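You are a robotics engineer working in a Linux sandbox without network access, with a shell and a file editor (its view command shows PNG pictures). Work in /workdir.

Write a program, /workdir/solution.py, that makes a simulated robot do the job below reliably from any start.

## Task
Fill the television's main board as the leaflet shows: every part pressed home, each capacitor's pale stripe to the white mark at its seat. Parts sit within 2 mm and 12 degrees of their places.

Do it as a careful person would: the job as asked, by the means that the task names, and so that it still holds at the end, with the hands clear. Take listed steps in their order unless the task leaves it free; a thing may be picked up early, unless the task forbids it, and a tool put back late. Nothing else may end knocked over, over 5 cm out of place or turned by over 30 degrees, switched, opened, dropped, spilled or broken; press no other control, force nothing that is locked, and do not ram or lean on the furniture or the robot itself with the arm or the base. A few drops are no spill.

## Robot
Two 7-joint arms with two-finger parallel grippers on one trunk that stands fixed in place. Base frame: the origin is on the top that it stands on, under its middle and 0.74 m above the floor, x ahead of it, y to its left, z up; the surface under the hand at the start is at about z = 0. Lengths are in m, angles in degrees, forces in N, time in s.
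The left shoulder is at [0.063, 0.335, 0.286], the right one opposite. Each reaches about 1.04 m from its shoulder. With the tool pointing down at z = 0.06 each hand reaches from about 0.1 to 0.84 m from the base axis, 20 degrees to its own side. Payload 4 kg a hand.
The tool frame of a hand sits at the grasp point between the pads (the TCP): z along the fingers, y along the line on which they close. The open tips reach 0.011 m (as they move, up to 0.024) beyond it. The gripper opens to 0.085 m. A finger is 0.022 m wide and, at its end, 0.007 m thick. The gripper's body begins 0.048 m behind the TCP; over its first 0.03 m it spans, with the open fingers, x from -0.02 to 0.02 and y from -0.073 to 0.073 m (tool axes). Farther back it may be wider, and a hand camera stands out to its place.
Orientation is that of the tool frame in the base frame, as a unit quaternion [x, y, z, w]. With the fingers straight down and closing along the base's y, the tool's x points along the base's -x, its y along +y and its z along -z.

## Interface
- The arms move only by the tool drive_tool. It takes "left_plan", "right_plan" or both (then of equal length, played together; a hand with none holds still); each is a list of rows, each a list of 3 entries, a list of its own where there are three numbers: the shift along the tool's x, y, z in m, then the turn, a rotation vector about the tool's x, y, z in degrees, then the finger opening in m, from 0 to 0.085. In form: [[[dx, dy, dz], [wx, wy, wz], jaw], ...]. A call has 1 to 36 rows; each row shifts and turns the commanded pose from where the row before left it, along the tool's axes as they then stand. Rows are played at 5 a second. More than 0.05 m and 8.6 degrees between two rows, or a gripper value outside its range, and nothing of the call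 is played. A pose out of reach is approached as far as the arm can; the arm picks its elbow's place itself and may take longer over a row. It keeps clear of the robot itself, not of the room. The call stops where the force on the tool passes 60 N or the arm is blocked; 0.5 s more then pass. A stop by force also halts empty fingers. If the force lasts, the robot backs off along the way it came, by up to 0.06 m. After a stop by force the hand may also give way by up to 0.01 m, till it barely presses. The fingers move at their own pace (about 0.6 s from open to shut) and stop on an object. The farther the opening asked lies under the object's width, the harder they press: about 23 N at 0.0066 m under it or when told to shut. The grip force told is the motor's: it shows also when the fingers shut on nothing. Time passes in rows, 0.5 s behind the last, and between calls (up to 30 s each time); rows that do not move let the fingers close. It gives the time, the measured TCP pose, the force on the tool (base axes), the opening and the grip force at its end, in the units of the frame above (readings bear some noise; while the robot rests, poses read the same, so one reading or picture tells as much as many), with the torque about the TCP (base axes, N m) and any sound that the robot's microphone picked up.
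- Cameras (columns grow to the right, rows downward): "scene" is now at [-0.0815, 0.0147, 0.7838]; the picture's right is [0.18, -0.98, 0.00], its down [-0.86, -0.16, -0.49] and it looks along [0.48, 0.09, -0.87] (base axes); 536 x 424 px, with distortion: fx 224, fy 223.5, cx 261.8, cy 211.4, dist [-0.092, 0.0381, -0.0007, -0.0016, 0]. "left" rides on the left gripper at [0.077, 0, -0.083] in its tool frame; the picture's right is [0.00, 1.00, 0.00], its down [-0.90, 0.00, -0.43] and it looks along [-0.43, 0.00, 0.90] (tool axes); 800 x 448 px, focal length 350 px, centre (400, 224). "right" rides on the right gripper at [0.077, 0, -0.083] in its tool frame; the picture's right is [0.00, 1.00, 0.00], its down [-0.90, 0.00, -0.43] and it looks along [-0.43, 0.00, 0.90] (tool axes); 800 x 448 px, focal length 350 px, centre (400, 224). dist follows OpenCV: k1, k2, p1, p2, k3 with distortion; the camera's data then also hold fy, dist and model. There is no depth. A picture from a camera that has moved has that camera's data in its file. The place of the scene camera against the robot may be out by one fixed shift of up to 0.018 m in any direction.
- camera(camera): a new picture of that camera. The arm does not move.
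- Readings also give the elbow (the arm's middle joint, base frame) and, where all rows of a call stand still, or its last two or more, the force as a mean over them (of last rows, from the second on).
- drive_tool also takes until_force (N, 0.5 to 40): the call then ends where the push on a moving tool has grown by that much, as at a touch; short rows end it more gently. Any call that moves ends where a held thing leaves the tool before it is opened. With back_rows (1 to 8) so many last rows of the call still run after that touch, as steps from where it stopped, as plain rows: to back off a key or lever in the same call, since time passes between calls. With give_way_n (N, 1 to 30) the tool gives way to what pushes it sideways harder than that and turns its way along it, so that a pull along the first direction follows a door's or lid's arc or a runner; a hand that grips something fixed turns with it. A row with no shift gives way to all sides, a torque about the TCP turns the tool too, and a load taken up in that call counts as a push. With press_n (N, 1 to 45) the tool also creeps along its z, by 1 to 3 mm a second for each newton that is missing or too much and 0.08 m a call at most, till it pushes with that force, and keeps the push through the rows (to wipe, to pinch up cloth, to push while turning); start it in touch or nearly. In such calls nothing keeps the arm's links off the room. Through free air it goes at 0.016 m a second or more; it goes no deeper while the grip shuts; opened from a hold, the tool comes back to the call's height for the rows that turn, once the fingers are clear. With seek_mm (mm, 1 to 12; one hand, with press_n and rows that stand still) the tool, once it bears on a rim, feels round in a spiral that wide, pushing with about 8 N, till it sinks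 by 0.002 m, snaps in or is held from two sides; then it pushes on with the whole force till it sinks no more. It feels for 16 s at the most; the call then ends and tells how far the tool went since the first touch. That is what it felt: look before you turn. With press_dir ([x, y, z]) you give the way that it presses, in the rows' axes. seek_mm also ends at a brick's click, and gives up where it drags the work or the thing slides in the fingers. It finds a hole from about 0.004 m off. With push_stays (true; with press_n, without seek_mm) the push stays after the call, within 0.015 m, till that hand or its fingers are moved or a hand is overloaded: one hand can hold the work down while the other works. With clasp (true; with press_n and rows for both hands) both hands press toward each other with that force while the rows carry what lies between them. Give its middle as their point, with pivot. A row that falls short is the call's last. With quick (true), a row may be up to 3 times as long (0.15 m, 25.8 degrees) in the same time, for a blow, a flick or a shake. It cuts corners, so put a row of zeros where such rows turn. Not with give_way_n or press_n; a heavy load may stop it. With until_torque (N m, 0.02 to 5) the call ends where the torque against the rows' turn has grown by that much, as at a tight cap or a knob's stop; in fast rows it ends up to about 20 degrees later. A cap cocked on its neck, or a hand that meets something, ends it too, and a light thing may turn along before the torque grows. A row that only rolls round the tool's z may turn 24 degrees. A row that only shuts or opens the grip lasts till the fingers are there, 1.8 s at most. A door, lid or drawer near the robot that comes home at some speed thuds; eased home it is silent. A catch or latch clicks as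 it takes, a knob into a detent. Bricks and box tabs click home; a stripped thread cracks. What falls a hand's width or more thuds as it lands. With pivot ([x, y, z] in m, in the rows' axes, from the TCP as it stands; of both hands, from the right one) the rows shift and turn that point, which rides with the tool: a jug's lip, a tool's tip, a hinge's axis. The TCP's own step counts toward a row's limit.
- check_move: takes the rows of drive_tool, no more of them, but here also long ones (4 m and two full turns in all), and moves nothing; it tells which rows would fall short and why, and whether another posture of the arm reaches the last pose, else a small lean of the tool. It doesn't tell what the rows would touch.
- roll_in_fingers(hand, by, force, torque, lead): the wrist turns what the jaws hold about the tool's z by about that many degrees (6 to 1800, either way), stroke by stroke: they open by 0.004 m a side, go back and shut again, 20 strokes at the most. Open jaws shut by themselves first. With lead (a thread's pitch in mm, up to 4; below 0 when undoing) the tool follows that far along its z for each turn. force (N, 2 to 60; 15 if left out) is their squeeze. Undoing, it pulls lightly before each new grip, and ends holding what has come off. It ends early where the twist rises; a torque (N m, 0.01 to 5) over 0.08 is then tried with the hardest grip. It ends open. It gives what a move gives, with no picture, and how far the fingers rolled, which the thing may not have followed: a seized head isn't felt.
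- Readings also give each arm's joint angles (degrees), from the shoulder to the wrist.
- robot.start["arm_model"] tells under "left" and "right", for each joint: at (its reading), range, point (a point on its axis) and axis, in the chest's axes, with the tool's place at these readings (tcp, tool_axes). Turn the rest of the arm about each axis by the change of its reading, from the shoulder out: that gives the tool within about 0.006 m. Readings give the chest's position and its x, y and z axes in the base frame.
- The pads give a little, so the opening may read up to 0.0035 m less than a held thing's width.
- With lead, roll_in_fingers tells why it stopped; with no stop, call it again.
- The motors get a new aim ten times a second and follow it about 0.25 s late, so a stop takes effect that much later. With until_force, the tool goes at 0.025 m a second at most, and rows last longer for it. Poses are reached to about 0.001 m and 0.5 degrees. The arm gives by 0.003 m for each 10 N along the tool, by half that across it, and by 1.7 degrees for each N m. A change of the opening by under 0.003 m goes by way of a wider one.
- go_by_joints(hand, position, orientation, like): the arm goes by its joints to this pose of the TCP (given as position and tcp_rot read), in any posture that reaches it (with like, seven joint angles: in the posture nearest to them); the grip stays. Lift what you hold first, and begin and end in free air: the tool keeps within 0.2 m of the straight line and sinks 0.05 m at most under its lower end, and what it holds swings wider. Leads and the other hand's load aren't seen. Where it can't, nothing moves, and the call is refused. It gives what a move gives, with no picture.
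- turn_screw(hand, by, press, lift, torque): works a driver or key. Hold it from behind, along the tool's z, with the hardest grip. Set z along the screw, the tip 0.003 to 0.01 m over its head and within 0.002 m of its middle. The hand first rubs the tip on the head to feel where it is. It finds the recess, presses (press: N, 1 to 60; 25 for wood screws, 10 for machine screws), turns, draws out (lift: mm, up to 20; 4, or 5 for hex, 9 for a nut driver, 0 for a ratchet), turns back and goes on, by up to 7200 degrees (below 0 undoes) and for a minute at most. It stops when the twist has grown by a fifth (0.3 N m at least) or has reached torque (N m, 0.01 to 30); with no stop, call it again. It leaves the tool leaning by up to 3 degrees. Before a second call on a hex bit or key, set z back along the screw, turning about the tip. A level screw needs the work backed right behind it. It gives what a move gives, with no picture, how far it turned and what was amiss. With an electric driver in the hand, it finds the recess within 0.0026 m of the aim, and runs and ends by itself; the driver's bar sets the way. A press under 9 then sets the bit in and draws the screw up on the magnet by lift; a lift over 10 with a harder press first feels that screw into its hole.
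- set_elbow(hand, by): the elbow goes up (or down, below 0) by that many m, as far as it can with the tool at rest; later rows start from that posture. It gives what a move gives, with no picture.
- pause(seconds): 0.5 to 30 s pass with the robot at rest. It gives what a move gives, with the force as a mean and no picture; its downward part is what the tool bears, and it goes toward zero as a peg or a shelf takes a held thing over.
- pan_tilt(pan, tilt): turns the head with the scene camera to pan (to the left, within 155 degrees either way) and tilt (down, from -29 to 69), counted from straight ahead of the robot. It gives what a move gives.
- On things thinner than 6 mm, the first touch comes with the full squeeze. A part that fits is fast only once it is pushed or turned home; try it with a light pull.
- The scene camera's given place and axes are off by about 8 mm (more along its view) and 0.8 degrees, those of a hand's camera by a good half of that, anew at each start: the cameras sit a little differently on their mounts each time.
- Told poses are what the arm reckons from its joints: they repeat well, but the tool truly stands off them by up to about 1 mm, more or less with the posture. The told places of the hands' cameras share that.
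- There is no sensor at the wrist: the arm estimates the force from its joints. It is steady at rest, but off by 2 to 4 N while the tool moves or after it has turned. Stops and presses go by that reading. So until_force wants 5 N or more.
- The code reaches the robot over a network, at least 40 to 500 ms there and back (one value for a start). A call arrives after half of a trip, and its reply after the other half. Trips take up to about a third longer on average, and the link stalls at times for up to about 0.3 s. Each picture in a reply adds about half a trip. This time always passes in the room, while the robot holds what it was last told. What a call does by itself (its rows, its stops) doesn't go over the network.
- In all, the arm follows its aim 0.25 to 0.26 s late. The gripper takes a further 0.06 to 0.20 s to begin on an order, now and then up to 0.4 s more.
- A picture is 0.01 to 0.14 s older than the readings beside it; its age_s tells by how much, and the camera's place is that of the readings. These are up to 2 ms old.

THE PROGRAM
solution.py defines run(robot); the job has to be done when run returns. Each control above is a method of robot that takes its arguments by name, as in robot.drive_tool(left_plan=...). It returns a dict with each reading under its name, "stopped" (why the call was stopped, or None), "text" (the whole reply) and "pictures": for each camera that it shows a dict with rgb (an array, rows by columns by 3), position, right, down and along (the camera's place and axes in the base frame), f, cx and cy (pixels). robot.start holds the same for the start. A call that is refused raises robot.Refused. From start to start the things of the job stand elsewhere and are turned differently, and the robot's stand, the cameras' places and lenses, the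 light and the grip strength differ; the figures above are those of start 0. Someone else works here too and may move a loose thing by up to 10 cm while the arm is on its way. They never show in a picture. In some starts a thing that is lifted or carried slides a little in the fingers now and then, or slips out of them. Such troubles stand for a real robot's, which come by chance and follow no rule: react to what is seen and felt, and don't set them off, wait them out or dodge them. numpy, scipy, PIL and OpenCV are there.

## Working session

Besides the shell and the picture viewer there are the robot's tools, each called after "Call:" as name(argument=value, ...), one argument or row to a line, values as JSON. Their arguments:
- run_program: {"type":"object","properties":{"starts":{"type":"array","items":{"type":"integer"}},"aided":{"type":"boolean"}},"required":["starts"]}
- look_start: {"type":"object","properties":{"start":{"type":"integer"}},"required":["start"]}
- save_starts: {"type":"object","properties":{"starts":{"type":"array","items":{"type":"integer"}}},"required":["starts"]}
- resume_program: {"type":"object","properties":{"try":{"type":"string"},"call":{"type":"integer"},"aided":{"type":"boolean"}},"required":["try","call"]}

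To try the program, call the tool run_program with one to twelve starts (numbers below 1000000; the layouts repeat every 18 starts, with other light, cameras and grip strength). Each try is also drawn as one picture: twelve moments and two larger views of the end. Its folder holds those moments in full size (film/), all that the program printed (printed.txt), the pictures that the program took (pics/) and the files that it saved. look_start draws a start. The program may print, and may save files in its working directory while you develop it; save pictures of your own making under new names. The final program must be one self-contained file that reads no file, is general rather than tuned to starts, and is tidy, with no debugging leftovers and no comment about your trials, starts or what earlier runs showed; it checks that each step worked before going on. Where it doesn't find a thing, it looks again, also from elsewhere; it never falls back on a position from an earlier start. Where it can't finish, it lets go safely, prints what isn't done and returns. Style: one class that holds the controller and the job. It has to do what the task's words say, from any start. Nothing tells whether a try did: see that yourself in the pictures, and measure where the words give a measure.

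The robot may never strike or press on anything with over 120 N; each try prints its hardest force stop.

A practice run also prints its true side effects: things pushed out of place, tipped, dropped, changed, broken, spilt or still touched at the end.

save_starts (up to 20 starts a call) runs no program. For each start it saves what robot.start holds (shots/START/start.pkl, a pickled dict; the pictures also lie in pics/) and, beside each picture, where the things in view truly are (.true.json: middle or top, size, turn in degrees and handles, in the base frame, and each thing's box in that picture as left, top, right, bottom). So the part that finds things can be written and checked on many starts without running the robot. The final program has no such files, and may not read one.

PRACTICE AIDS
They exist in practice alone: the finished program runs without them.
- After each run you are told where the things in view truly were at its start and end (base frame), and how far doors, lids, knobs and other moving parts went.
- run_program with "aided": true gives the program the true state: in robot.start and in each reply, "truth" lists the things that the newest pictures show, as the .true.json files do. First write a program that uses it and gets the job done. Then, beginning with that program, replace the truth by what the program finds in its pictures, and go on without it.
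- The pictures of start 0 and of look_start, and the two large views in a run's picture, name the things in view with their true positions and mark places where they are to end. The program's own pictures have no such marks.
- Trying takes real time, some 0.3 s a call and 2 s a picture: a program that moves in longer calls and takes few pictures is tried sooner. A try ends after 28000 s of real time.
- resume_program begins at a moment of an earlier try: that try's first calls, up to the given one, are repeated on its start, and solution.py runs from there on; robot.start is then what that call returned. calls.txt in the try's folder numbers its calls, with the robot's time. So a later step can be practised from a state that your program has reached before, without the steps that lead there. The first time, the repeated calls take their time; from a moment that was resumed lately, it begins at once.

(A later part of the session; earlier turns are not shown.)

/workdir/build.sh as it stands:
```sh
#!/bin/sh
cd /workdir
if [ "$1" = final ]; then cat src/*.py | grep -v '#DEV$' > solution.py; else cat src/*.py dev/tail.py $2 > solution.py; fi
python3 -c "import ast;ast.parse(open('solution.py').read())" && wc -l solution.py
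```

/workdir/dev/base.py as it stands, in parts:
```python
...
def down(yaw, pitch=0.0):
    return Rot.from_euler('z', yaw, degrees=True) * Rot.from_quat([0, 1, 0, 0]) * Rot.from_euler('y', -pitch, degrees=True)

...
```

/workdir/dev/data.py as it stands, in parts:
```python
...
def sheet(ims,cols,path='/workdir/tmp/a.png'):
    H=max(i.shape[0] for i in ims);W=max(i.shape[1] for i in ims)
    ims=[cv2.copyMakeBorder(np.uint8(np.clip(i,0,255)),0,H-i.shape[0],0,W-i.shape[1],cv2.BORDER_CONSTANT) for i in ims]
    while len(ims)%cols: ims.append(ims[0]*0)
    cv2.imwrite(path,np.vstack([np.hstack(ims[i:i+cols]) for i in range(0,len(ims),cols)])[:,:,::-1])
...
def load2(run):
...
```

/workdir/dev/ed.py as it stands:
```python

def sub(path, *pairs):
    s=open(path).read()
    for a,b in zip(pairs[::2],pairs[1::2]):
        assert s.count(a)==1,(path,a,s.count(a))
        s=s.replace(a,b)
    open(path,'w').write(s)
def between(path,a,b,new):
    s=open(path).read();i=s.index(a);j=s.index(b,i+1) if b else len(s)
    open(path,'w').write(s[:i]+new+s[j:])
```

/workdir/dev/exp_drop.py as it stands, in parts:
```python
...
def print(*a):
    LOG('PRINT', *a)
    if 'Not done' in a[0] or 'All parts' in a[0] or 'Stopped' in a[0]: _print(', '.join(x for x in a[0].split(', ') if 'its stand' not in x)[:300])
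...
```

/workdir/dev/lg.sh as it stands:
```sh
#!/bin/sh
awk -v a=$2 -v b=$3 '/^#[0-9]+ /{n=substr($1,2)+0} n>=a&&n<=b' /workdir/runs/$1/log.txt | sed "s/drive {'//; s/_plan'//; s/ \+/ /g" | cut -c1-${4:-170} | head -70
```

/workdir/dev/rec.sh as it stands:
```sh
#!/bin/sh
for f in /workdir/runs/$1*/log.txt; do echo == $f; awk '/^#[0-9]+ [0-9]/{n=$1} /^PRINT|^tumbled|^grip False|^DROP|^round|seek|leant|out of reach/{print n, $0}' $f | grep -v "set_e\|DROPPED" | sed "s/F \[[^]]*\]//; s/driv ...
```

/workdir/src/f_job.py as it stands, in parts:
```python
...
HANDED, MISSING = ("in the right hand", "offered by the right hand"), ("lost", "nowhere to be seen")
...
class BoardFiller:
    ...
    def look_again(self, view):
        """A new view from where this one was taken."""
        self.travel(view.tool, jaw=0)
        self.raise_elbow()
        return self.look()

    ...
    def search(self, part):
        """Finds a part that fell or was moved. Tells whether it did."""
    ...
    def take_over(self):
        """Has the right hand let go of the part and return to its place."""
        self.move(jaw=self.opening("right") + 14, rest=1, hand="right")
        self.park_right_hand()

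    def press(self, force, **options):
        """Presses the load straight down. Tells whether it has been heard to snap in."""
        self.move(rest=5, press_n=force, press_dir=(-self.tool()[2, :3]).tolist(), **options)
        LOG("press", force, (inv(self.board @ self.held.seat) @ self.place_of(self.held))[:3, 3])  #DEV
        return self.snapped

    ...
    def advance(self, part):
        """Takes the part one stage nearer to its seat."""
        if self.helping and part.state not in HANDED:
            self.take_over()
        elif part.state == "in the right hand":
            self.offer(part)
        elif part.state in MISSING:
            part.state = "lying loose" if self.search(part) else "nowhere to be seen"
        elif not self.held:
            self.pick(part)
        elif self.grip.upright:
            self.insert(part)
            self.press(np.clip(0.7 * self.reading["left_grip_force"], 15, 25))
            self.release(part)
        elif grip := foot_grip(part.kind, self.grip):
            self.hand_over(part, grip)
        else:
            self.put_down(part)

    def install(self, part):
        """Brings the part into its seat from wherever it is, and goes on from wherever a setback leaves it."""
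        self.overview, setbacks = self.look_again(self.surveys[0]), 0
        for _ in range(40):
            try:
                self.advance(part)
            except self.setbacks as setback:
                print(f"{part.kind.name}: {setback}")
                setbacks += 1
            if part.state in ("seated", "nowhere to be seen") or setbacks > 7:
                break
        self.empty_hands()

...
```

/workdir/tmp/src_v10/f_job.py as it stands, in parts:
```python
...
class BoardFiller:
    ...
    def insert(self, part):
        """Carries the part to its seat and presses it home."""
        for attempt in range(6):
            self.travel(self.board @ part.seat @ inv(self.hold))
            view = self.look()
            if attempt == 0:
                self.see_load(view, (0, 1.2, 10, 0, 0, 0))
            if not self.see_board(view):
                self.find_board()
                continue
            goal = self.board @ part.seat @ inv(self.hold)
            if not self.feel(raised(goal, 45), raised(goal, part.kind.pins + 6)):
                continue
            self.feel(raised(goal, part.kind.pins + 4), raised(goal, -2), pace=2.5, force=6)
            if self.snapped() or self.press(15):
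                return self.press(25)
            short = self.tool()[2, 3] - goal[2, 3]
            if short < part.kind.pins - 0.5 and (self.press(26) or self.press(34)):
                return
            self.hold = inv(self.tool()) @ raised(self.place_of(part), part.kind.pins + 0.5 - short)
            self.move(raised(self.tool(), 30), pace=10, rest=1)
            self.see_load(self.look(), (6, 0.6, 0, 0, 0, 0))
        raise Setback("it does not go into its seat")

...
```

Call:
run_program(
  starts=[100,101,102,103,104,105,106,107,108,109,110,111],
)

```text
start 100: the program ran to its end; ended at 565 s after 300 calls; force stops 0; side effects: none; picture: runs/020_start100/film.png
truly, at the start (base frame, m): main board middle [0.303, 0.057, 0.015], turned -139.0 degrees; fuse carrier middle [0.094, -0.043, 0.018], turned -135.0 degrees; fuse carrier middle [0.049, -0.185, 0.018], turned -135.0 degrees; coil can middle [0.411, 0.26, 0.021], turned -139.0 degrees; coil can middle [0.505, 0.252, 0.021], turned -139.0 degrees; relay middle [0.047, -0.09, 0.021], turned -135.0 degrees; delay line middle [0.511, 0.346, 0.024], turned -139.0 degrees; short capacitor middle [0.142, -0.091, 0.025], turned -135.0 degrees; short capacitor middle [0.001, -0.136, 0.025], turned -135.0 degrees; yellow signal card middle [0.5, 0.157, 0.031], turned -139.0 degrees; blue signal card middle [0.555, 0.295, 0.031], turned -139.0 degrees; red signal card middle [0.55, 0.2, 0.031], turned -139.0 degrees; green signal card middle [0.455, 0.209, 0.031], turned -139.0 degrees; tall capacitor middle [0.095, -0.138, 0.03], turned -135.0 degrees; tall capacitor middle [0.19, -0.139, 0.03], turned -135.0 degrees; tuner can middle [0.461, 0.303, 0.035], turned -139.0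 degrees
truly, at the end (base frame, m): main board middle [0.303, 0.057, 0.015], turned -139.0 degrees; fuse carrier middle [0.203, 0.052, 0.025], turned -139.0 degrees; fuse carrier middle [0.177, 0.028, 0.025], turned -139.0 degrees; coil can middle [0.297, 0.063, 0.028], turned -139.0 degrees; coil can middle [0.324, 0.087, 0.028], turned -139.0 degrees; relay middle [0.297, 0.134, 0.028], turned -139.0 degrees; delay line middle [0.337, 0.169, 0.031], turned -139.0 degrees; short capacitor middle [0.265, 0.103, 0.032], turned -139.0 degrees; short capacitor middle [0.234, 0.076, 0.032], turned -139.0 degrees; yellow signal card middle [0.423, 0.09, 0.048], turned -139.0 degrees; blue signal card middle [0.397, 0.067, 0.048], turned -139.0 degrees; red signal card middle [0.372, 0.045, 0.048], turned -139.0 degrees; green signal card middle [0.346, 0.022, 0.048], turned -139.0 degrees; tall capacitor middle [0.258, 0.028, 0.037], turned -139.0 degrees; tall capacitor middle [0.222, -0.004, 0.037], turned -139.0 degrees; tuner can middle [0.369, 0.127, 0.042], turned -139.0 degrees
All parts are pressed home.
t 564.8 calls 300 pics 77 real 876 cpu 23

start 101: the program ran to its end; ended at 539 s after 302 calls; force stops 0; side effects: none; picture: runs/020_start101/film.png
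truly, at the start (base frame, m): main board middle [0.309, 0.118, 0.015], turned -126.0 degrees; fuse carrier middle [0.129, -0.008, 0.018], turned -135.0 degrees; fuse carrier middle [0.084, -0.149, 0.018], turned -135.0 degrees; coil can middle [0.449, 0.288, 0.021], turned -135.0 degrees; coil can middle [0.544, 0.287, 0.021], turned -135.0 degrees; relay middle [0.083, -0.054, 0.021], turned -135.0 degrees; delay line middle [0.542, 0.381, 0.024], turned -135.0 degrees; short capacitor middle [0.177, -0.056, 0.025], turned -135.0 degrees; short capacitor middle [0.036, -0.101, 0.025], turned -135.0 degrees; yellow signal card middle [0.545, 0.192, 0.031], turned -135.0 degrees; blue signal card middle [0.591, 0.333, 0.031], turned -135.0 degrees; red signal card middle [0.592, 0.239, 0.031], turned -135.0 degrees; green signal card middle [0.497, 0.24, 0.031], turned -135.0 degrees; tall capacitor middle [0.131, -0.103, 0.03], turned -135.0 degrees; tall capacitor middle [0.226, -0.104, 0.03], turned -135.0 degrees; tuner can middle [0.496, 0.335, 0.035], turned -135.0 degrees
truly, at the end (base frame, m): main board middle [0.309, 0.118, 0.015], turned -126.0 degrees; fuse carrier middle [0.213, 0.091, 0.025], turned -126.0 degrees; fuse carrier middle [0.192, 0.063, 0.025], turned -126.0 degrees; coil can middle [0.302, 0.124, 0.028], turned -126.0 degrees; coil can middle [0.323, 0.153, 0.028], turned -126.0 degrees; relay middle [0.286, 0.193, 0.028], turned -126.0 degrees; delay line middle [0.318, 0.235, 0.031], turned -126.0 degrees; short capacitor middle [0.262, 0.156, 0.032], turned -126.0 degrees; short capacitor middle [0.237, 0.122, 0.032], turned -126.0 degrees; yellow signal card middle [0.419, 0.177, 0.048], turned -126.0 degrees; blue signal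 card middle [0.399, 0.149, 0.048], turned -126.0 degrees; red signal card middle [0.379, 0.122, 0.048], turned -126.0 degrees; green signal card middle [0.359, 0.094, 0.048], turned -126.0 degrees; tall capacitor middle [0.272, 0.081, 0.037], turned -126.0 degrees; tall capacitor middle [0.243, 0.042, 0.037], turned -126.0 degrees; tuner can middle [0.358, 0.201, 0.042], turned -126.0 degrees
All parts are pressed home.
t 539.1 calls 302 pics 76 real 880 cpu 24

start 102: the program ran to its end; ended at 504 s after 297 calls; force stops 0; side effects: none; picture: runs/020_start102/film.png
truly, at the start (base frame, m): main board middle [0.392, 0.098, 0.015], turned -133.0 degrees; fuse carrier middle [0.17, 0.022, 0.018], turned -135.0 degrees; fuse carrier middle [0.123, -0.119, 0.018], turned -135.0 degrees; coil can middle [0.486, 0.323, 0.021], turned -138.0 degrees; coil can middle [0.58, 0.317, 0.021], turned -138.0 degrees; relay middle [0.123, -0.024, 0.021], turned -135.0 degrees; delay line middle [0.584, 0.411, 0.024], turned -138.0 degrees; short capacitor middle [0.217, -0.026, 0.025], turned -135.0 degrees; short capacitor middle [0.076, -0.071, 0.025], turned -135.0 degrees; yellow signal card middle [0.577, 0.222, 0.031], turned -138.0 degrees; blue signal card middle [0.63, 0.361, 0.031], turned -138.0 degrees; red signal card middle [0.626, 0.266, 0.031], turned -138.0 degrees; green signal card middle [0.531, 0.273, 0.031], turned -138.0 degrees; tall capacitor middle [0.17, -0.073, 0.03], turned -135.0 degrees; tall capacitor middle [0.265, -0.075, 0.03], turned -135.0 degrees; tuner can middle [0.535, 0.367, 0.035], turned -138.0 degrees
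truly, at the end (base frame, m): main board middle [0.392, 0.097, 0.015], turned -132.0 degrees; fuse carrier middle [0.294, 0.082, 0.025], turned -132.0 degrees; fuse carrier middle [0.271, 0.056, 0.025], turned -132.0 degrees; coil can middle [0.386, 0.104, 0.028], turned -132.0 degrees; coil can middle [0.41, 0.13, 0.028], turned -132.0 degrees; relay middle [0.378, 0.174, 0.028], turned -132.0 degrees; delay line middle [0.414, 0.213, 0.031], turned -132.0 degrees; short capacitor middle [0.35, 0.14, 0.032], turned -132.0 degrees; short capacitor middle [0.322, 0.109, 0.032], turned -132.0 degrees; yellow signal card middle [0.508, 0.143, 0.048], turned -132.0 degrees; blue signal card middle [0.485, 0.118, 0.048], turned -132.0 degrees; red signal card middle [0.462, 0.093, 0.048], turned -132.0 degrees; green signal card middle [0.439, 0.068, 0.048], turned -132.0 degrees; tall capacitor middle [0.351, 0.064, 0.037], turned -132.0 degrees; tall capacitor middle [0.319, 0.029, 0.037], turned -132.0 degrees; tuner can middle [0.451, 0.174, 0.042], turned -132.0 degrees
All parts are pressed home.
t 503.8 calls 297 pics 76 real 801 cpu 24

start 103: the program ran to its end; ended at 544 s after 298 calls; force stops 0; side effects: none; picture: runs/020_start103/film.png
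truly, at the start (base frame, m): main board middle [0.316, 0.021, 0.015], turned -134.0 degrees; fuse carrier middle [0.094, -0.043, 0.018], turned -135.0 degrees; fuse carrier middle [0.049, -0.185, 0.018], turned -135.0 degrees; coil can middle [0.421, 0.248, 0.021], turned -137.0 degrees; coil can middle [0.515, 0.243, 0.021], turned -137.0 degrees; relay middle [0.047, -0.09, 0.021], turned -135.0 degrees; delay line middle [0.517, 0.338, 0.024], turned -137.0 degrees; short capacitor middle [0.142, -0.091, 0.025], turned -135.0 degrees; short capacitor middle [0.001, -0.136, 0.025], turned -135.0 degrees; yellow signal card middle [0.514, 0.149, 0.031], turned -137.0 degrees; blue signal card middle [0.564, 0.288, 0.031], turned -137.0 degrees; red signal card middle [0.562, 0.194, 0.031], turned -137.0 degrees; green signal card middle [0.467, 0.198, 0.031], turned -137.0 degrees; tall capacitor middle [0.095, -0.138, 0.03], turned -135.0 degrees; tall capacitor middle [0.19, -0.139, 0.03], turned -135.0 degrees; tuner can middle [0.469, 0.293, 0.035], turned -137.0 degrees
truly, at the end (base frame, m): main board middle [0.316, 0.021, 0.015], turned -134.0 degrees; fuse carrier middle [0.218, 0.008, 0.025], turned -134.0 degrees; fuse carrier middle [0.193, -0.017, 0.025], turned -134.0 degrees; coil can middle [0.31, 0.027, 0.028], turned -134.0 degrees; coil can middle [0.335, 0.053, 0.028], turned -134.0 degrees; relay middle [0.305, 0.098, 0.028], turned -134.0 degrees; delay line middle [0.342, 0.136, 0.031], turned -134.0 degrees; short capacitor middle [0.275, 0.065, 0.032], turned -134.0 degrees; short capacitor middle [0.246, 0.034, 0.032], turned -134.0 degrees; yellow signal card middle [0.433, 0.063, 0.048], turned -134.0 degrees; blue signal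 card middle [0.41, 0.038, 0.048], turned -134.0 degrees; red signal card middle [0.386, 0.014, 0.048], turned -134.0 degrees; green signal card middle [0.362, -0.01, 0.048], turned -134.0 degrees; tall capacitor middle [0.274, -0.011, 0.037], turned -134.0 degrees; tall capacitor middle [0.241, -0.045, 0.037], turned -134.0 degrees; tuner can middle [0.377, 0.096, 0.042], turned -134.0 degrees
All parts are pressed home.
t 543.5 calls 298 pics 76 real 833 cpu 23

start 104: the program ran to its end; ended at 493 s after 300 calls; force stops 0; side effects: none; picture: runs/020_start104/film.png
truly, at the start (base frame, m): main board middle [0.343, 0.168, 0.015], turned -139.0 degrees; fuse carrier middle [0.168, 0.021, 0.018], turned -134.0 degrees; fuse carrier middle [0.127, -0.121, 0.018], turned -134.0 degrees; coil can middle [0.483, 0.326, 0.021], turned -136.0 degrees; coil can middle [0.578, 0.323, 0.021], turned -136.0 degrees; relay middle [0.123, -0.027, 0.021], turned -134.0 degrees; delay line middle [0.579, 0.418, 0.024], turned -136.0 degrees; short capacitor middle [0.218, -0.026, 0.025], turned -134.0 degrees; short capacitor middle [0.077, -0.074, 0.025], turned -134.0 degrees; yellow signal card middle [0.578, 0.228, 0.031], turned -136.0 degrees; blue signal card middle [0.626, 0.369, 0.031], turned -136.0 degrees; red signal card middle [0.625, 0.274, 0.031], turned -136.0 degrees; green signal card middle [0.531, 0.277, 0.031], turned -136.0 degrees; tall capacitor middle [0.172, -0.074, 0.03], turned -134.0 degrees; tall capacitor middle [0.267, -0.073, 0.03], turned -134.0 degrees; tuner can middle [0.531, 0.372, 0.035], turned -136.0 degrees
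truly, at the end (base frame, m): main board middle [0.343, 0.168, 0.015], turned -139.0 degrees; fuse carrier middle [0.243, 0.163, 0.025], turned -139.0 degrees; fuse carrier middle [0.217, 0.139, 0.025], turned -139.0 degrees; coil can middle [0.337, 0.174, 0.028], turned -139.0 degrees; coil can middle [0.364, 0.198, 0.028], turned -139.0 degrees; relay middle [0.337, 0.245, 0.028], turned -139.0 degrees; delay line middle [0.377, 0.28, 0.031], turned -139.0 degrees; short capacitor middle [0.305, 0.214, 0.032], turned -139.0 degrees; short capacitor middle [0.274, 0.187, 0.032], turned -139.0 degrees; yellow signal card middle [0.463, 0.201, 0.048], turned -139.0 degrees; blue signal card middle [0.437, 0.178, 0.048], turned -139.0 degrees; red signal card middle [0.412, 0.156, 0.048], turned -139.0 degrees; green signal card middle [0.386, 0.133, 0.048], turned -139.0 degrees; tall capacitor middle [0.298, 0.139, 0.037], turned -139.0 degrees; tall capacitor middle [0.262, 0.107, 0.037], turned -139.0 degrees; tuner can middle [0.409, 0.238, 0.042], turned -139.0 degrees
All parts are pressed home.
t 492.8 calls 300 pics 76 real 756 cpu 23

start 105: the program ran to its end; ended at 512 s after 296 calls; force stops 0; side effects: none; picture: runs/020_start105/film.png
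truly, at the start (base frame, m): main board middle [0.329, 0.101, 0.015], turned -137.0 degrees; fuse carrier middle [0.14, -0.011, 0.018], turned -137.0 degrees; fuse carrier middle [0.089, -0.151, 0.018], turned -137.0 degrees; coil can middle [0.443, 0.281, 0.021], turned -136.0 degrees; coil can middle [0.538, 0.277, 0.021], turned -136.0 degrees; relay middle [0.091, -0.056, 0.021], turned -137.0 degrees; delay line middle [0.539, 0.372, 0.024], turned -136.0 degrees; short capacitor middle [0.186, -0.061, 0.025], turned -137.0 degrees; short capacitor middle [0.043, -0.101, 0.025], turned -137.0 degrees; yellow signal card middle [0.537, 0.183, 0.031], turned -136.0 degrees; blue signal card middle [0.586, 0.323, 0.031], turned -136.0 degrees; red signal card middle [0.585, 0.228, 0.031], turned -136.0 degrees; green signal card middle [0.49, 0.232, 0.031], turned -136.0 degrees; tall capacitor middle [0.138, -0.106, 0.03], turned -137.0 degrees; tall capacitor middle [0.232, -0.111, 0.03], turned -137.0 degrees; tuner can middle [0.491, 0.327, 0.035], turned -136.0 degrees
truly, at the end (base frame, m): main board middle [0.329, 0.101, 0.015], turned -137.0 degrees; fuse carrier middle [0.229, 0.094, 0.025], turned -137.0 degrees; fuse carrier middle [0.204, 0.07, 0.025], turned -137.0 degrees; coil can middle [0.323, 0.108, 0.028], turned -137.0 degrees; coil can middle [0.349, 0.132, 0.028], turned -137.0 degrees; relay middle [0.321, 0.179, 0.028], turned -137.0 degrees; delay line middle [0.36, 0.215, 0.031], turned -137.0 degrees; short capacitor middle [0.29, 0.147, 0.032], turned -137.0 degrees; short capacitor middle [0.259, 0.119, 0.032], turned -137.0 degrees; yellow signal card middle [0.448, 0.137, 0.048], turned -137.0 degrees; blue signal card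 middle [0.423, 0.114, 0.048], turned -137.0 degrees; red signal card middle [0.398, 0.091, 0.048], turned -137.0 degrees; green signal card middle [0.373, 0.068, 0.048], turned -137.0 degrees; tall capacitor middle [0.285, 0.072, 0.037], turned -137.0 degrees; tall capacitor middle [0.25, 0.039, 0.037], turned -137.0 degrees; tuner can middle [0.393, 0.173, 0.042], turned -137.0 degrees
All parts are pressed home.
t 511.9 calls 296 pics 76 real 814 cpu 23

start 106: the program ran to its end; ended at 831 s after 459 calls; force stops 0; side effects: none; picture: runs/020_start106/film.png
truly, at the start (base frame, m): main board middle [0.291, 0.077, 0.015], turned -130.0 degrees; fuse carrier middle [0.094, -0.043, 0.018], turned -135.0 degrees; fuse carrier middle [0.049, -0.185, 0.018], turned -135.0 degrees; coil can middle [0.405, 0.269, 0.021], turned -136.0 degrees; coil can middle [0.499, 0.266, 0.021], turned -136.0 degrees; relay middle [0.047, -0.09, 0.021], turned -135.0 degrees; delay line middle [0.499, 0.361, 0.024], turned -136.0 degrees; short capacitor middle [0.142, -0.091, 0.025], turned -135.0 degrees; short capacitor middle [0.001, -0.136, 0.025], turned -135.0 degrees; yellow signal card middle [0.499, 0.171, 0.031], turned -136.0 degrees; blue signal card middle [0.547, 0.312, 0.031], turned -136.0 degrees; red signal card middle [0.547, 0.217, 0.031], turned -136.0 degrees; green signal card middle [0.452, 0.22, 0.031], turned -136.0 degrees; tall capacitor middle [0.095, -0.138, 0.03], turned -135.0 degrees; tall capacitor middle [0.19, -0.139, 0.03], turned -135.0 degrees; tuner can middle [0.452, 0.315, 0.035], turned -136.0 degrees
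truly, at the end (base frame, m): main board middle [0.291, 0.077, 0.015], turned -130.0 degrees; fuse carrier middle [0.194, 0.057, 0.025], turned -130.0 degrees; fuse carrier middle [0.171, 0.03, 0.025], turned -130.0 degrees; coil can middle [0.284, 0.083, 0.028], turned -130.0 degrees; coil can middle [0.308, 0.111, 0.028], turned -130.0 degrees; relay middle [0.274, 0.153, 0.028], turned -130.0 degrees; delay line middle [0.308, 0.194, 0.031], turned -130.0 degrees; short capacitor middle [0.247, 0.118, 0.032], turned -130.0 degrees; short capacitor middle [0.22, 0.086, 0.032], turned -130.0 degrees; yellow signal card middle [0.405, 0.128, 0.048], turned -130.0 degrees; blue signal card middle [0.383, 0.102, 0.048], turned -130.0 degrees; red signal card middle [0.361, 0.076, 0.048], turned -130.0 degrees; green signal card middle [0.339, 0.05, 0.048], turned -130.0 degrees; tall capacitor middle [0.252, 0.042, 0.037], turned -130.0 degrees; tall capacitor middle [0.221, 0.006, 0.037], turned -130.0 degrees; tuner can middle [0.346, 0.157, 0.042], turned -130.0 degrees
tall capacitor: it does not go into its seat
All parts are pressed home.
t 831.3 calls 459 pics 97 real 1399 cpu 57

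start 107: the program ran to its end; ended at 484 s after 296 calls; force stops 0; side effects: none; picture: runs/020_start107/film.png
truly, at the start (base frame, m): main board middle [0.394, 0.092, 0.015], turned -136.0 degrees; fuse carrier middle [0.157, 0.018, 0.018], turned -131.0 degrees; fuse carrier middle [0.121, -0.126, 0.018], turned -131.0 degrees; coil can middle [0.469, 0.301, 0.021], turned -134.0 degrees; coil can middle [0.564, 0.302, 0.021], turned -134.0 degrees; relay middle [0.113, -0.031, 0.021], turned -131.0 degrees; delay line middle [0.561, 0.396, 0.024], turned -134.0 degrees; short capacitor middle [0.208, -0.027, 0.025], turned -131.0 degrees; short capacitor middle [0.07, -0.081, 0.025], turned -131.0 degrees; yellow signal card middle [0.567, 0.207, 0.031], turned -134.0 degrees; blue signal card middle [0.61, 0.349, 0.031], turned -134.0 degrees; red signal card middle [0.613, 0.254, 0.031], turned -134.0 degrees; green signal card middle [0.518, 0.254, 0.031], turned -134.0 degrees; tall capacitor middle [0.165, -0.076, 0.03], turned -131.0 degrees; tall capacitor middle [0.259, -0.072, 0.03], turned -131.0 degrees; tuner can middle [0.515, 0.349, 0.035], turned -134.0 degrees
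truly, at the end (base frame, m): main board middle [0.395, 0.092, 0.015], turned -136.0 degrees; fuse carrier middle [0.296, 0.082, 0.025], turned -136.0 degrees; fuse carrier middle [0.27, 0.057, 0.025], turned -136.0 degrees; coil can middle [0.389, 0.098, 0.028], turned -136.0 degrees; coil can middle [0.414, 0.123, 0.028], turned -136.0 degrees; relay middle [0.385, 0.169, 0.028], turned -136.0 degrees; delay line middle [0.423, 0.206, 0.031], turned -136.0 degrees; short capacitor middle [0.355, 0.137, 0.032], turned -136.0 degrees; short capacitor middle [0.325, 0.107, 0.032], turned -136.0 degrees; yellow signal card middle [0.513, 0.131, 0.048], turned -136.0 degrees; blue signal card middle [0.488, 0.107, 0.048], turned -136.0 degrees; red signal card middle [0.464, 0.084, 0.048], turned -136.0 degrees; green signal card middle [0.44, 0.06, 0.048], turned -136.0 degrees; tall capacitor middle [0.352, 0.061, 0.037], turned -136.0 degrees; tall capacitor middle [0.317, 0.028, 0.037], turned -136.0 degrees; tuner can middle [0.457, 0.165, 0.042], turned -136.0 degrees
All parts are pressed home.
t 483.6 calls 296 pics 76 real 770 cpu 23

start 108: the program ran to its end; ended at 597 s after 302 calls; force stops 0; side effects: none; picture: runs/020_start108/film.png
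truly, at the start (base frame, m): main board middle [0.344, 0.172, 0.015], turned -140.0 degrees; fuse carrier middle [0.175, 0.012, 0.018], turned -130.0 degrees; fuse carrier middle [0.142, -0.133, 0.018], turned -130.0 degrees; coil can middle [0.484, 0.328, 0.021], turned -133.0 degrees; coil can middle [0.578, 0.33, 0.021], turned -133.0 degrees; relay middle [0.133, -0.038, 0.021], turned -130.0 degrees; delay line middle [0.574, 0.424, 0.024], turned -133.0 degrees; short capacitor middle [0.227, -0.032, 0.025], turned -130.0 degrees; short capacitor middle [0.09, -0.089, 0.025], turned -130.0 degrees; yellow signal card middle [0.582, 0.235, 0.031], turned -133.0 degrees; blue signal card middle [0.624, 0.378, 0.031], turned -133.0 degrees; red signal card middle [0.628, 0.283, 0.031], turned -133.0 degrees; green signal card middle [0.533, 0.282, 0.031], turned -133.0 degrees; tall capacitor middle [0.185, -0.082, 0.03], turned -130.0 degrees; tall capacitor middle [0.279, -0.076, 0.03], turned -130.0 degrees; tuner can middle [0.529, 0.376, 0.035], turned -133.0 degrees
truly, at the end (base frame, m): main board middle [0.344, 0.172, 0.015], turned -140.0 degrees; fuse carrier middle [0.245, 0.168, 0.025], turned -140.0 degrees; fuse carrier middle [0.218, 0.145, 0.025], turned -140.0 degrees; coil can middle [0.339, 0.179, 0.028], turned -140.0 degrees; coil can middle [0.366, 0.202, 0.028], turned -140.0 degrees; relay middle [0.34, 0.249, 0.028], turned -140.0 degrees; delay line middle [0.38, 0.284, 0.031], turned -140.0 degrees; short capacitor middle [0.308, 0.219, 0.032], turned -140.0 degrees; short capacitor middle [0.276, 0.192, 0.032], turned -140.0 degrees; yellow signal card middle [0.465, 0.203, 0.048], turned -140.0 degrees; blue signal card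 middle [0.439, 0.181, 0.048], turned -140.0 degrees; red signal card middle [0.413, 0.159, 0.048], turned -140.0 degrees; green signal card middle [0.387, 0.137, 0.048], turned -140.0 degrees; tall capacitor middle [0.299, 0.144, 0.037], turned -140.0 degrees; tall capacitor middle [0.263, 0.113, 0.037], turned -140.0 degrees; tuner can middle [0.412, 0.241, 0.042], turned -140.0 degrees
All parts are pressed home.
t 596.6 calls 302 pics 77 real 927 cpu 24

start 109: the program ran to its end; ended at 595 s after 298 calls; force stops 0; side effects: none; picture: runs/020_start109/film.png
truly, at the start (base frame, m): main board middle [0.34, 0.157, 0.015], turned -132.0 degrees; fuse carrier middle [0.181, 0.008, 0.018], turned -133.0 degrees; fuse carrier middle [0.142, -0.135, 0.018], turned -133.0 degrees; coil can middle [0.474, 0.337, 0.021], turned -135.0 degrees; coil can middle [0.569, 0.336, 0.021], turned -135.0 degrees; relay middle [0.137, -0.04, 0.021], turned -133.0 degrees; delay line middle [0.568, 0.431, 0.024], turned -135.0 degrees; short capacitor middle [0.231, -0.038, 0.025], turned -133.0 degrees; short capacitor middle [0.092, -0.089, 0.025], turned -133.0 degrees; yellow signal card middle [0.571, 0.241, 0.031], turned -135.0 degrees; blue signal card middle [0.616, 0.383, 0.031], turned -135.0 degrees; red signal card middle [0.617, 0.288, 0.031], turned -135.0 degrees; green signal card middle [0.523, 0.289, 0.031], turned -135.0 degrees; tall capacitor middle [0.187, -0.086, 0.03], turned -133.0 degrees; tall capacitor middle [0.281, -0.084, 0.03], turned -133.0 degrees; tuner can middle [0.521, 0.384, 0.035], turned -135.0 degrees
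truly, at the end (base frame, m): main board middle [0.34, 0.157, 0.015], turned -132.0 degrees; fuse carrier middle [0.242, 0.141, 0.025], turned -132.0 degrees; fuse carrier middle [0.219, 0.115, 0.025], turned -132.0 degrees; coil can middle [0.334, 0.163, 0.028], turned -132.0 degrees; coil can middle [0.358, 0.19, 0.028], turned -132.0 degrees; relay middle [0.326, 0.234, 0.028], turned -132.0 degrees; delay line middle [0.362, 0.273, 0.031], turned -132.0 degrees; short capacitor middle [0.298, 0.2, 0.032], turned -132.0 degrees; short capacitor middle [0.27, 0.168, 0.032], turned -132.0 degrees; yellow signal card middle [0.456, 0.204, 0.048], turned -132.0 degrees; blue signal card middle [0.433, 0.179, 0.048], turned -132.0 degrees; red signal card middle [0.41, 0.153, 0.048], turned -132.0 degrees; green signal card middle [0.387, 0.128, 0.048], turned -132.0 degrees; tall capacitor middle [0.299, 0.124, 0.037], turned -132.0 degrees; tall capacitor middle [0.267, 0.088, 0.037], turned -132.0 degrees; tuner can middle [0.398, 0.235, 0.042], turned -132.0 degrees
All parts are pressed home.
t 595.0 calls 298 pics 76 real 882 cpu 23

start 110: the program ran to its end; ended at 728 s after 419 calls; force stops 0; side effects: none; picture: runs/020_start110/film.png
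truly, at the start (base frame, m): main board middle [0.292, 0.087, 0.015], turned -137.0 degrees; fuse carrier middle [0.112, -0.037, 0.018], turned -137.0 degrees; fuse carrier middle [0.063, -0.177, 0.018], turned -137.0 degrees; coil can middle [0.404, 0.267, 0.021], turned -135.0 degrees; coil can middle [0.499, 0.265, 0.021], turned -135.0 degrees; relay middle [0.064, -0.083, 0.021], turned -137.0 degrees; delay line middle [0.497, 0.36, 0.024], turned -135.0 degrees; short capacitor middle [0.159, -0.087, 0.025], turned -137.0 degrees; short capacitor middle [0.016, -0.128, 0.025], turned -137.0 degrees; yellow signal card middle [0.5, 0.17, 0.031], turned -135.0 degrees; blue signal card middle [0.545, 0.312, 0.031], turned -135.0 degrees; red signal card middle [0.547, 0.217, 0.031], turned -135.0 degrees; green signal card middle [0.452, 0.218, 0.031], turned -135.0 degrees; tall capacitor middle [0.111, -0.132, 0.03], turned -137.0 degrees; tall capacitor middle [0.205, -0.136, 0.03], turned -137.0 degrees; tuner can middle [0.45, 0.313, 0.035], turned -135.0 degrees
truly, at the end (base frame, m): main board middle [0.293, 0.087, 0.015], turned -137.0 degrees; fuse carrier middle [0.193, 0.079, 0.025], turned -137.0 degrees; fuse carrier middle [0.167, 0.056, 0.025], turned -137.0 degrees; coil can middle [0.287, 0.094, 0.028], turned 43.0 degrees; coil can middle [0.313, 0.118, 0.028], turned -137.0 degrees; relay middle [0.285, 0.165, 0.028], turned -137.0 degrees; delay line middle [0.324, 0.2, 0.031], turned -137.0 degrees; short capacitor middle [0.254, 0.133, 0.032], turned -137.0 degrees; short capacitor middle [0.223, 0.104, 0.032], turned -137.0 degrees; yellow signal card middle [0.412, 0.123, 0.048], turned -137.0 degrees; blue signal card middle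 [0.387, 0.1, 0.048], turned -137.0 degrees; red signal card middle [0.362, 0.077, 0.048], turned -137.0 degrees; green signal card middle [0.337, 0.054, 0.048], turned -137.0 degrees; tall capacitor middle [0.249, 0.057, 0.037], turned -137.0 degrees; tall capacitor middle [0.214, 0.025, 0.037], turned -137.0 degrees; tuner can middle [0.357, 0.159, 0.042], turned -137.0 degrees
coil can: it slipped out of the fingers
coil can: the arm was stopped on its way
coil can: it slipped out of the fingers
All parts are pressed home.
t 727.4 calls 419 pics 93 real 1052 cpu 52

start 111: the program ran to its end; ended at 720 s after 417 calls; force stops 0; side effects: none; picture: runs/020_start111/film.png
truly, at the start (base frame, m): main board middle [0.309, 0.122, 0.015], turned -143.0 degrees; fuse carrier middle [0.129, -0.008, 0.018], turned -135.0 degrees; fuse carrier middle [0.084, -0.149, 0.018], turned -135.0 degrees; coil can middle [0.451, 0.286, 0.021], turned -135.0 degrees; coil can middle [0.546, 0.285, 0.021], turned -135.0 degrees; relay middle [0.083, -0.054, 0.021], turned -135.0 degrees; delay line middle [0.544, 0.38, 0.024], turned -135.0 degrees; short capacitor middle [0.177, -0.056, 0.025], turned -135.0 degrees; short capacitor middle [0.036, -0.101, 0.025], turned -135.0 degrees; yellow signal card middle [0.548, 0.19, 0.031], turned -135.0 degrees; blue signal card middle [0.592, 0.332, 0.031], turned -135.0 degrees; red signal card middle [0.594, 0.237, 0.031], turned -135.0 degrees; green signal card middle [0.5, 0.238, 0.031], turned -135.0 degrees; tall capacitor middle [0.131, -0.103, 0.03], turned -135.0 degrees; tall capacitor middle [0.226, -0.104, 0.03], turned -135.0 degrees; tuner can middle [0.498, 0.333, 0.035], turned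 -135.0 degrees
truly, at the end (base frame, m): main board middle [0.309, 0.122, 0.015], turned -143.0 degrees; fuse carrier middle [0.21, 0.125, 0.025], turned -143.0 degrees; fuse carrier middle [0.181, 0.104, 0.025], turned 37.0 degrees; coil can middle [0.304, 0.129, 0.028], turned -143.0 degrees; relay middle [0.31, 0.2, 0.028], turned -143.0 degrees; delay line middle [0.353, 0.232, 0.031], turned -143.0 degrees; short capacitor middle [0.276, 0.172, 0.032], turned -143.0 degrees; short capacitor middle [0.242, 0.147, 0.032], turned -143.0 degrees; yellow signal card middle [0.431, 0.145, 0.048], turned -143.0 degrees; blue signal card middle [0.404, 0.125, 0.048], turned -143.0 degrees; red signal card middle [0.377, 0.105, 0.048], turned -143.0 degrees; green signal card middle [0.349, 0.084, 0.048], turned -143.0 degrees; tall capacitor middle [0.262, 0.097, 0.037], turned -143.0 degrees; tall capacitor middle [0.224, 0.069, 0.037], turned -143.0 degrees; tuner can middle [0.381, 0.186, 0.042], turned -143.0 degrees; heat sink middle [0.317, 0.055, 0.039], turned -143.0 degrees
fuse carrier: it slipped out of the fingers
fuse carrier: the arm was stopped on its way
All parts are pressed home.
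t 720.4 calls 417 pics 92 real 1105 cpu 54
```

```bash
cd /workdir; for s in 110 111; do grep -B3 "^PRINT.*\(stopped\|slipped\)" runs/020_start$s/log.txt | sed "s/drive {'//; s/_plan'//; s/ \+/ /g" | cut -c1-230; done; dev/rec.sh 020_start106 200
```

```text
#77 147.80 left: 15, 'until_force': 8} [404.1 266.3 43.6] F [-2.0, -1.0, 0.9] w 30.00 0.10 q [ 7 32 -3 124 5 23 29]
#78 149.10 left: 1} [404.2 266.3 43.8] F [-2.3, -0.9, -0.9] w 14.00 35.60 q [ 7 32 -3 124 5 23 29]
#79 151.50 left: 8} [286.5 92.5 125.9] F [-1.6, 1.1, 0.2] w 0.00 29.00 q [ 38 19 -10 122 5 38 -5]
PRINT coil can: it slipped out of the fingers
#80 152.50 left: 8} [287.2 92.6 126.4] F [1.9, 1.8, -0.7] w 0.00 28.90 q [ 37 19 -10 122 5 38 -5] stopped in row 1 (left hand): the held thing left the tool
PRINT coil can: the arm was stopped on its way
--
#112 191.60 left: 15, 'until_force': 8} [330.7 192.2 45.5] F [-0.1, 1.2, -2.1] w 29.30 0.10 q [ 47 30 26 133 -36 22 -98]
#113 192.90 left: 1} [330.7 192.2 45.4] F [0.6, 2.2, -2.7] w 14.00 35.90 q [ 47 30 26 133 -36 22 -98]
#114 195.60 left: 17} [406.1 281.9 157.3] F [0.4, 1.9, -1.0] w 0.00 25.50 q [ 33 18 32 118 -13 46 -57] stopped in row 9 (left hand): the held thing left the tool
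PRINT coil can: it slipped out of the fingers
#44 84.80 left: 15, 'until_force': 8} [ 83.6 -149.6 39.8] F [1.9, 1.3, 0.9] w 26.80 0.10 q [ 71 45 -24 98 26 42 -64]
#45 86.10 left: 1} [ 84. -149.7 40.3] F [2.0, 1.5, 0.2] w 11.20 40.60 q [ 71 45 -25 98 26 42 -64]
#46 88.90 left: 10} [181.7 105.5 123.5] F [2.6, -1.0, 0.4] w 0.00 33.60 q [ 29 15 -37 134 17 33 -27]
PRINT fuse carrier: it slipped out of the fingers
#47 89.80 left: 9} [182.2 105.1 123.4] F [0.8, 1.5, -1.3] w 0.00 32.90 q [ 29 15 -37 134 17 33 -27] stopped in row 1 (left hand): the held thing left the tool
PRINT fuse carrier: the arm was stopped on its way
== /workdir/runs/020_start106/log.txt
#252 #252 446.40 : 5, 'press_n': 24, 'seek_mm': 3} [221.3 4.8 44.7] w 24.70 21.00  the left tool went since the first touch: [0.0002, -0.0007, 0.0006]
#260 #260 476.10 : 5, 'press_n': 24, 'seek_mm': 4} [219.1 3. 46. ] w 24.70 20.30  the left tool went since the first touch: [-0.0003, -0.0009, 0.0002]
#268 #268 505.40 : 5, 'press_n': 24, 'seek_mm': 4} [222.6 6.1 45. ] w 24.70 20.90  the left tool went since the first touch: [0.0012, -0.0013, 0.0002]
#276 #276 530.30 : 5, 'press_n': 24, 'seek_mm': 5} [212.2 0.1 44.2] w 24.30 20.80  the left tool went since the first touch: [-0.0088, -0.0052, 0.0002]
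#284 #284 559.20 : 5, 'press_n': 24, 'seek_mm': 5} [210.6 4.9 45.3] w 24.30 21.10  the left tool went since the first touch: [-0.0044, 0.0047, 0.0001]
#289 PRINT tall capacitor: it does not go into its seat
#314 tumbled tall capacitor 0.30 [554.74 328.76 34.58] [-0.22 0.33 -0.92]
#344 tumbled tall capacitor 0.65 [562.52 325.73 24.47] [1. 0.09 0.02]
#344 grip False 24.59 40.59 15.23 66 [568.94 325.78 39.48 0.46 0. -0. ]
#385 tumbled tall capacitor 0.63 [478.35 364.9 205.44] [0.02 0.01 1. ]
#459 PRINT All parts are pressed home.
```

```bash
cd /workdir && dev/lg.sh 020_start106 236 288 130 | grep -v "^board\|picture\|until_force': 8" | sed 's/ q \[[^]]*\]\?//' | cut -c1-120; cat > tmp/t.py <<'EOF'
exec(open('dev/data.py').read())
V=[v for v in load2('020_start106') if 236<=v.n<=285]
print([v.n for v in V])
sheet([cv2.resize(v.rgb8[215:415,310:490],None,fx=1.3,fy=1.3) for v in V[:4]],4)
EOF
python3 tmp/t.py
```

```text
#237 404.00 left: 1} [ 190.2 -138. 54.5] F [-0.1, 1.5, 0.7] w 24.70 20.80
#238 406.10 left: 7} [220.4 6.8 135.4] F [-0.4, -2.4, 0.0] w 24.70 20.90
load [ 0. 0.14 -0.37] [0. 0. 0.5] 0.66
#241 411.60 left: 6, 'until_force': 6} [220.2 4.6 67.8] F [-1.1, -1.0, -0.9] w 24.70 21.00 stopped in
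#242 413.30 left: 5, 'press_n': 15} [220.3 4.4 65.9] F [-2.8, 0.1, 15.0] w 24.70 20.70
press 15 [1.43 0.59 4.68]
#243 414.90 left: 5, 'press_n': 26} [220.3 4.3 53.7] F [-3.2, 0.0, 15.3] w 24.70 20.60
press 26 [ 1.54 0.73 -7.52]
#244 416.60 left: 5, 'press_n': 34} [220.2 4. 44.1] F [-8.5, 1.6, 31.7] w 24.70 21.00
press 34 [ 1.8 0.77 -17.12]
#245 418.30 left: 5} [221.2 6.3 122.8] F [1.5, -2.1, -1.1] w 24.70 20.70
load [ 0. 0.17 -7. ] [-0. -0. 26.5] 0.31
#248 423.70 left: 6, 'until_force': 6} [221.2 6.5 66. ] F [0.6, 2.2, 0.8] w 24.70 20.70
#249 425.30 left: 5, 'press_n': 15} [221.3 6.2 50.1] F [1.1, 3.2, 1.4] w 24.70 20.80
press 15 [ -0.43 -0.09 -17.7 ]
#250 427.00 left: 5, 'press_n': 26} [221. 5.8 44.1] F [-1.5, 8.4, 25.7] w 24.70 20.90
press 26 [ 0.13 0.02 -23.7 ]
#251 428.70 left: 5, 'press_n': 34} [221. 5.8 44.1] F [-2.1, 9.8, 33.4] w 24.70 20.70
press 34 [ 0.13 0.02 -23.7 ]
#252 446.40 left: 5, 'press_n': 24, 'seek_mm': 3} [221.3 4.8 44.7] F [-0.8, 2.5, 25.1] w 24.70 21.00 
press 24 [ 1.7 2.57 -23.05]
#253 448.00 left: 5} [220.3 8.2 134.7] F [0.1, 3.2, 0.4] w 24.70 20.60
load [5.24 0.15 9.69] [ 0.74 -13.07 -6.47] 0.41
#256 454.20 left: 6, 'until_force': 6} [219.3 4.1 49.3] F [1.9, 0.4, -1.3] w 24.70 21.10
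#257 455.90 left: 5, 'press_n': 15} [219.2 3.8 46.1] F [0.7, 3.1, 15.3] w 24.70 20.70
press 15 [ 0.67 -0.03 -5.54]
#258 457.60 left: 5, 'press_n': 26} [219.2 3.8 46.1] F [0.0, 5.3, 25.7] w 24.70 20.60
press 26 [ 0.67 -0.03 -5.55]
#259 459.30 left: 5, 'press_n': 34} [219.2 3.9 46. ] F [-0.4, 6.7, 33.6] w 24.70 20.90
press 34 [ 0.68 -0.06 -5.65]
#260 476.10 left: 5, 'press_n': 24, 'seek_mm': 4} [219.1 3. 46. ] F [4.3, -1.9, 7.6] w 24.70 20.30 t
press 24 [ 1.22 0.5 -5.64]
#261 477.60 left: 4} [218.7 5.2 124.5] F [1.0, -1.7, 0.2] w 24.70 20.50
load [-0.6 0.18 6.72] [ 0.47 3.81 13.99] 0.37
#264 483.40 left: 6, 'until_force': 6} [222.2 6.9 51.8] F [-2.3, 1.5, 0.6] w 24.70 20.30
#265 485.10 left: 5, 'press_n': 15} [221.5 7.6 44.9] F [-5.3, 2.0, 14.9] w 24.70 20.60
press 15 [ 0.14 -0.93 -9.26]
#266 486.80 left: 5, 'press_n': 26} [221.5 7.6 44.8] F [-6.3, 4.2, 25.3] w 24.70 20.80
press 26 [ 0.14 -0.93 -9.36]
#267 488.50 left: 5, 'press_n': 34} [221.5 7.6 44.7] F [-7.0, 5.6, 32.7] w 24.70 21.00
press 34 [ 0.14 -0.93 -9.46]
#268 505.40 left: 5, 'press_n': 24, 'seek_mm': 4} [222.6 6.1 45. ] F [2.8, -2.0, 7.4] w 24.70 20.90 t
press 24 [ 0.45 1.22 -9.17]
#269 506.80 left: 4} [219.4 9.9 126.1] F [-2.9, 0.7, -1.3] w 24.70 20.90
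load [0. 0.21 8.42] [ 0. -0. 10.] 0.40
#272 512.60 left: 6, 'until_force': 6} [220.9 5.5 50.9] F [0.0, 1.5, -1.0] w 24.70 20.80
#273 514.30 left: 5, 'press_n': 15} [220.9 5.3 44.1] F [-2.8, 4.1, 14.1] w 24.70 21.30
press 15 [ 0.56 0.25 -8.41]
#274 515.90 left: 5, 'press_n': 26} [221. 5.3 44.1] F [-3.6, 5.6, 24.2] w 24.70 21.00
press 26 [ 0.5 0.33 -8.41]
#275 517.60 left: 5, 'press_n': 34} [221. 5.3 44.1] F [-4.6, 7.6, 34.2] w 24.70 21.60
press 34 [ 0.5 0.33 -8.41]
#276 530.30 left: 5, 'press_n': 24, 'seek_mm': 5} [212.2 0.1 44.2] F [1.0, -2.9, 4.0] w 24.30 20.80 t
press 24 [10.15 -2.83 -8.31]
[239, 246, 254, 262, 270, 278]
```

View /workdir/tmp/a.png

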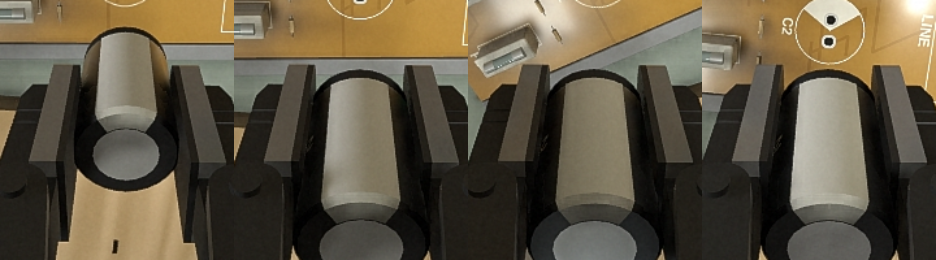

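```bash
cd /workdir && cat > tmp/t.py <<'EOF'
import glob,re,numpy as np
np.set_printoptions(precision=2,suppress=True,linewidth=200)
allo=[]
for f in sorted(glob.glob('runs/01[2-9]*/log.txt')+glob.glob('runs/02*/log.txt')):
    L=open(f).read().split('\n');g=[];bad=[];n=0
    for i,l in enumerate(L):
        if "'press_n': 15}" in l and "until_force': 6" in L[i-1]:
            grip=float(re.search(r' w [\d.]+ ([\d.]+)',l)[1]);o=np.array(L[i+1].split('[')[1][:-1].split(),float);g.append(grip);n+=1
            F=re.search(r'F \[(.*?)\]',l)[1]
            if 'snap' not in l:
                if o[2]>2: bad.append((l.split()[0],o.tolist(),F,'snap' in L[i+2] and L[i+2].split("'press_n': ")[1].split('}')[0]))
            else: allo.append(o)
    if bad or '020' in f: print(f[5:-8],n,np.median(g),*bad)
allo=np.array(allo);print(len(allo),np.percentile(np.hypot(*allo[:,:2].T),[50,90,99,100]),np.percentile(abs(allo[:,:2]),[50,90,99,100],axis=0).T)
EOF
python3 tmp/t.py; dev/lg.sh 020_start106 239 241 150
```

```text
012_start1 15 20.7 ('#202', [-0.3, 0.21, 2.96], '-1.9, 1.6, 12.3', '26')
012_start4 18 41.849999999999994 ('#153', [-0.08, -0.05, 3.39], '-2.4, 2.2, 11.3', '26') ('#250', [-0.18, 0.8, 12.77], '-1.6, 1.1, 13.9', False) ('#255', [0.59, 0.8, 5.69], '-2.1, 1.1, 14.1', False) ('#309', [-0.41, 0.22, 2.76], '-0.5, 3.4, 12.2', '26')
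012_start9 20 38.75 ('#121', [-0.41, -1.22, 6.5], '-3.9, 3.6, 13.9', False) ('#126', [0.11, -1.87, 6.37], '-4.8, 3.9, 14.5', False) ('#132', [-0.23, -1.65, 6.69], '-3.0, 3.7, 13.4', False) ('#138', [0.6, -1.46, 6.64], '-4.0, 4.7, 14.1', False) ('#144', [-0.31, -1.48, 6.63], '-4.6, 4.3, 16.5', False) ('#237', [-0.3, 0.6, 4.49], '-3.2, 3.1, 14.2', '26')
014_start5 4 35.8 ('#113', [0.18, -0.22, 5.83], '-1.9, 3.7, 15.2', False)
017_start16 17 38.5 ('#571', [-0.1, 0.5, 4.87], '-3.4, 3.4, 14.2', '26')
019_start14 3 42.8 ('#598', [0.93, 0.95, 7.33], '-2.0, 0.9, 12.2', False)
019_start9 4 38.7 ('#444', [-0.76, 0.21, 2.96], '0.0, 5.6, 12.1', '26')
020_start100 17 27.7
020_start101 17 28.7 ('#130', [0.36, 0.28, 2.9], '-1.9, -0.5, 12.2', '26')
020_start102 17 34.8 ('#177', [-0.66, 0.13, 3.51], '-1.6, 2.7, 12.3', '26') ('#194', [-0.61, -0.47, 3.8], '-6.7, 3.6, 14.4', '26')
020_start103 17 40.8
020_start104 17 30.7
020_start105 17 25.9
020_start106 23 20.8 ('#242', [1.43, 0.59, 4.68], '-2.8, 0.1, 15.0', False)
020_start107 16 32.75 ('#192', [-0.11, 0.75, 4.91], '-4.5, 1.5, 14.1', '26') ('#209', [-0.07, 0.37, 2.15], '-2.2, 2.4, 8.6', '26')
020_start108 18 22.65 ('#291', [1.43, 0.28, 7.15], '-1.6, 3.1, 12.1', False)
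020_start109 16 39.9 ('#129', [0.0, 0.62, 4.88], '-1.7, 1.8, 13.5', '26')
020_start110 17 35.7 ('#249', [-0.01, 0.23, 4.29], '-4.5, 4.3, 14.8', '26') ('#282', [-0.09, 0.61, 4.67], '-0.4, 1.6, 14.1', '26')
020_start111 17 40.9 ('#410', [-0.44, 0.06, 3.35], '-1.0, 3.1, 13.1', '26')
307 [0.45 0.89 1.19 1.32] [[0.2  0.55 1.   1.32]
 [0.3  0.72 1.1  1.2 ]]
#239 picture 62
load [ 0. 0.14 -0.37] [0. 0. 0.5] 0.66
board [290.13 78.25] -130.13 8854 0.87
#240 410.00 left: 13, 'until_force': 8} [221.7 5.2 73.1] F [0.5, 2.5, 0.3] w 24.70 20.60 q [ 85 31 30 121 -28 34 -84]
#241 411.60 left: 6, 'until_force': 6} [220.2 4.6 67.8] F [-1.1, -1.0, -0.9] w 24.70 21.00 q [ 85 31 30 121 -28 33 -84] stopped in row 5 (left hand): 
```

```bash
cd /workdir && cat > tmp/e.py <<'EOF'
exec(open('dev/ed.py').read())
sub('src/f_job.py',
'''        """Presses the load straight down. Tells whether it has been heard to snap in."""
''','''        """Presses the load straight down, no harder than the grip holds. Tells whether it has been heard to snap in."""
        force = min(force, max(15, 0.72 * self.reading["left_grip_force"]))
''',
'''            self.press(np.clip(0.7 * self.reading["left_grip_force"], 15, 25))
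''','''            self.press(25)
''',
'''        if self.helping and part.state not in HANDED:
            self.take_over()
''','''        if self.overview is None:
            self.overview = self.look_again(self.surveys[0])
        elif self.helping and part.state not in HANDED:
            self.take_over()
''',
'''        self.overview, setbacks = self.look_again(self.surveys[0]), 0
''','''        self.overview, setbacks = None, 0
''')
EOF
python3 tmp/e.py; ./build.sh dev; python3 - <<'EOF'
import cv2,glob,os
print(os.listdir('/workdir/runs/020_start111'),sorted(os.listdir('/workdir/runs/020_start111/film'))[-5:],cv2.imread('/workdir/runs/020_start111/film.png').shape)
EOF
```

```text
1337 solution.py
['log.txt', 'film', 'calls.txt', 'solution.py', 'printed.txt', 'shots.pkl', 'pics', 'film.png'] ['07_283s.png', '08_355s.png', '09_444s.png', '10_583s.png', '11_720s.png'] (1000, 1280, 3)
```

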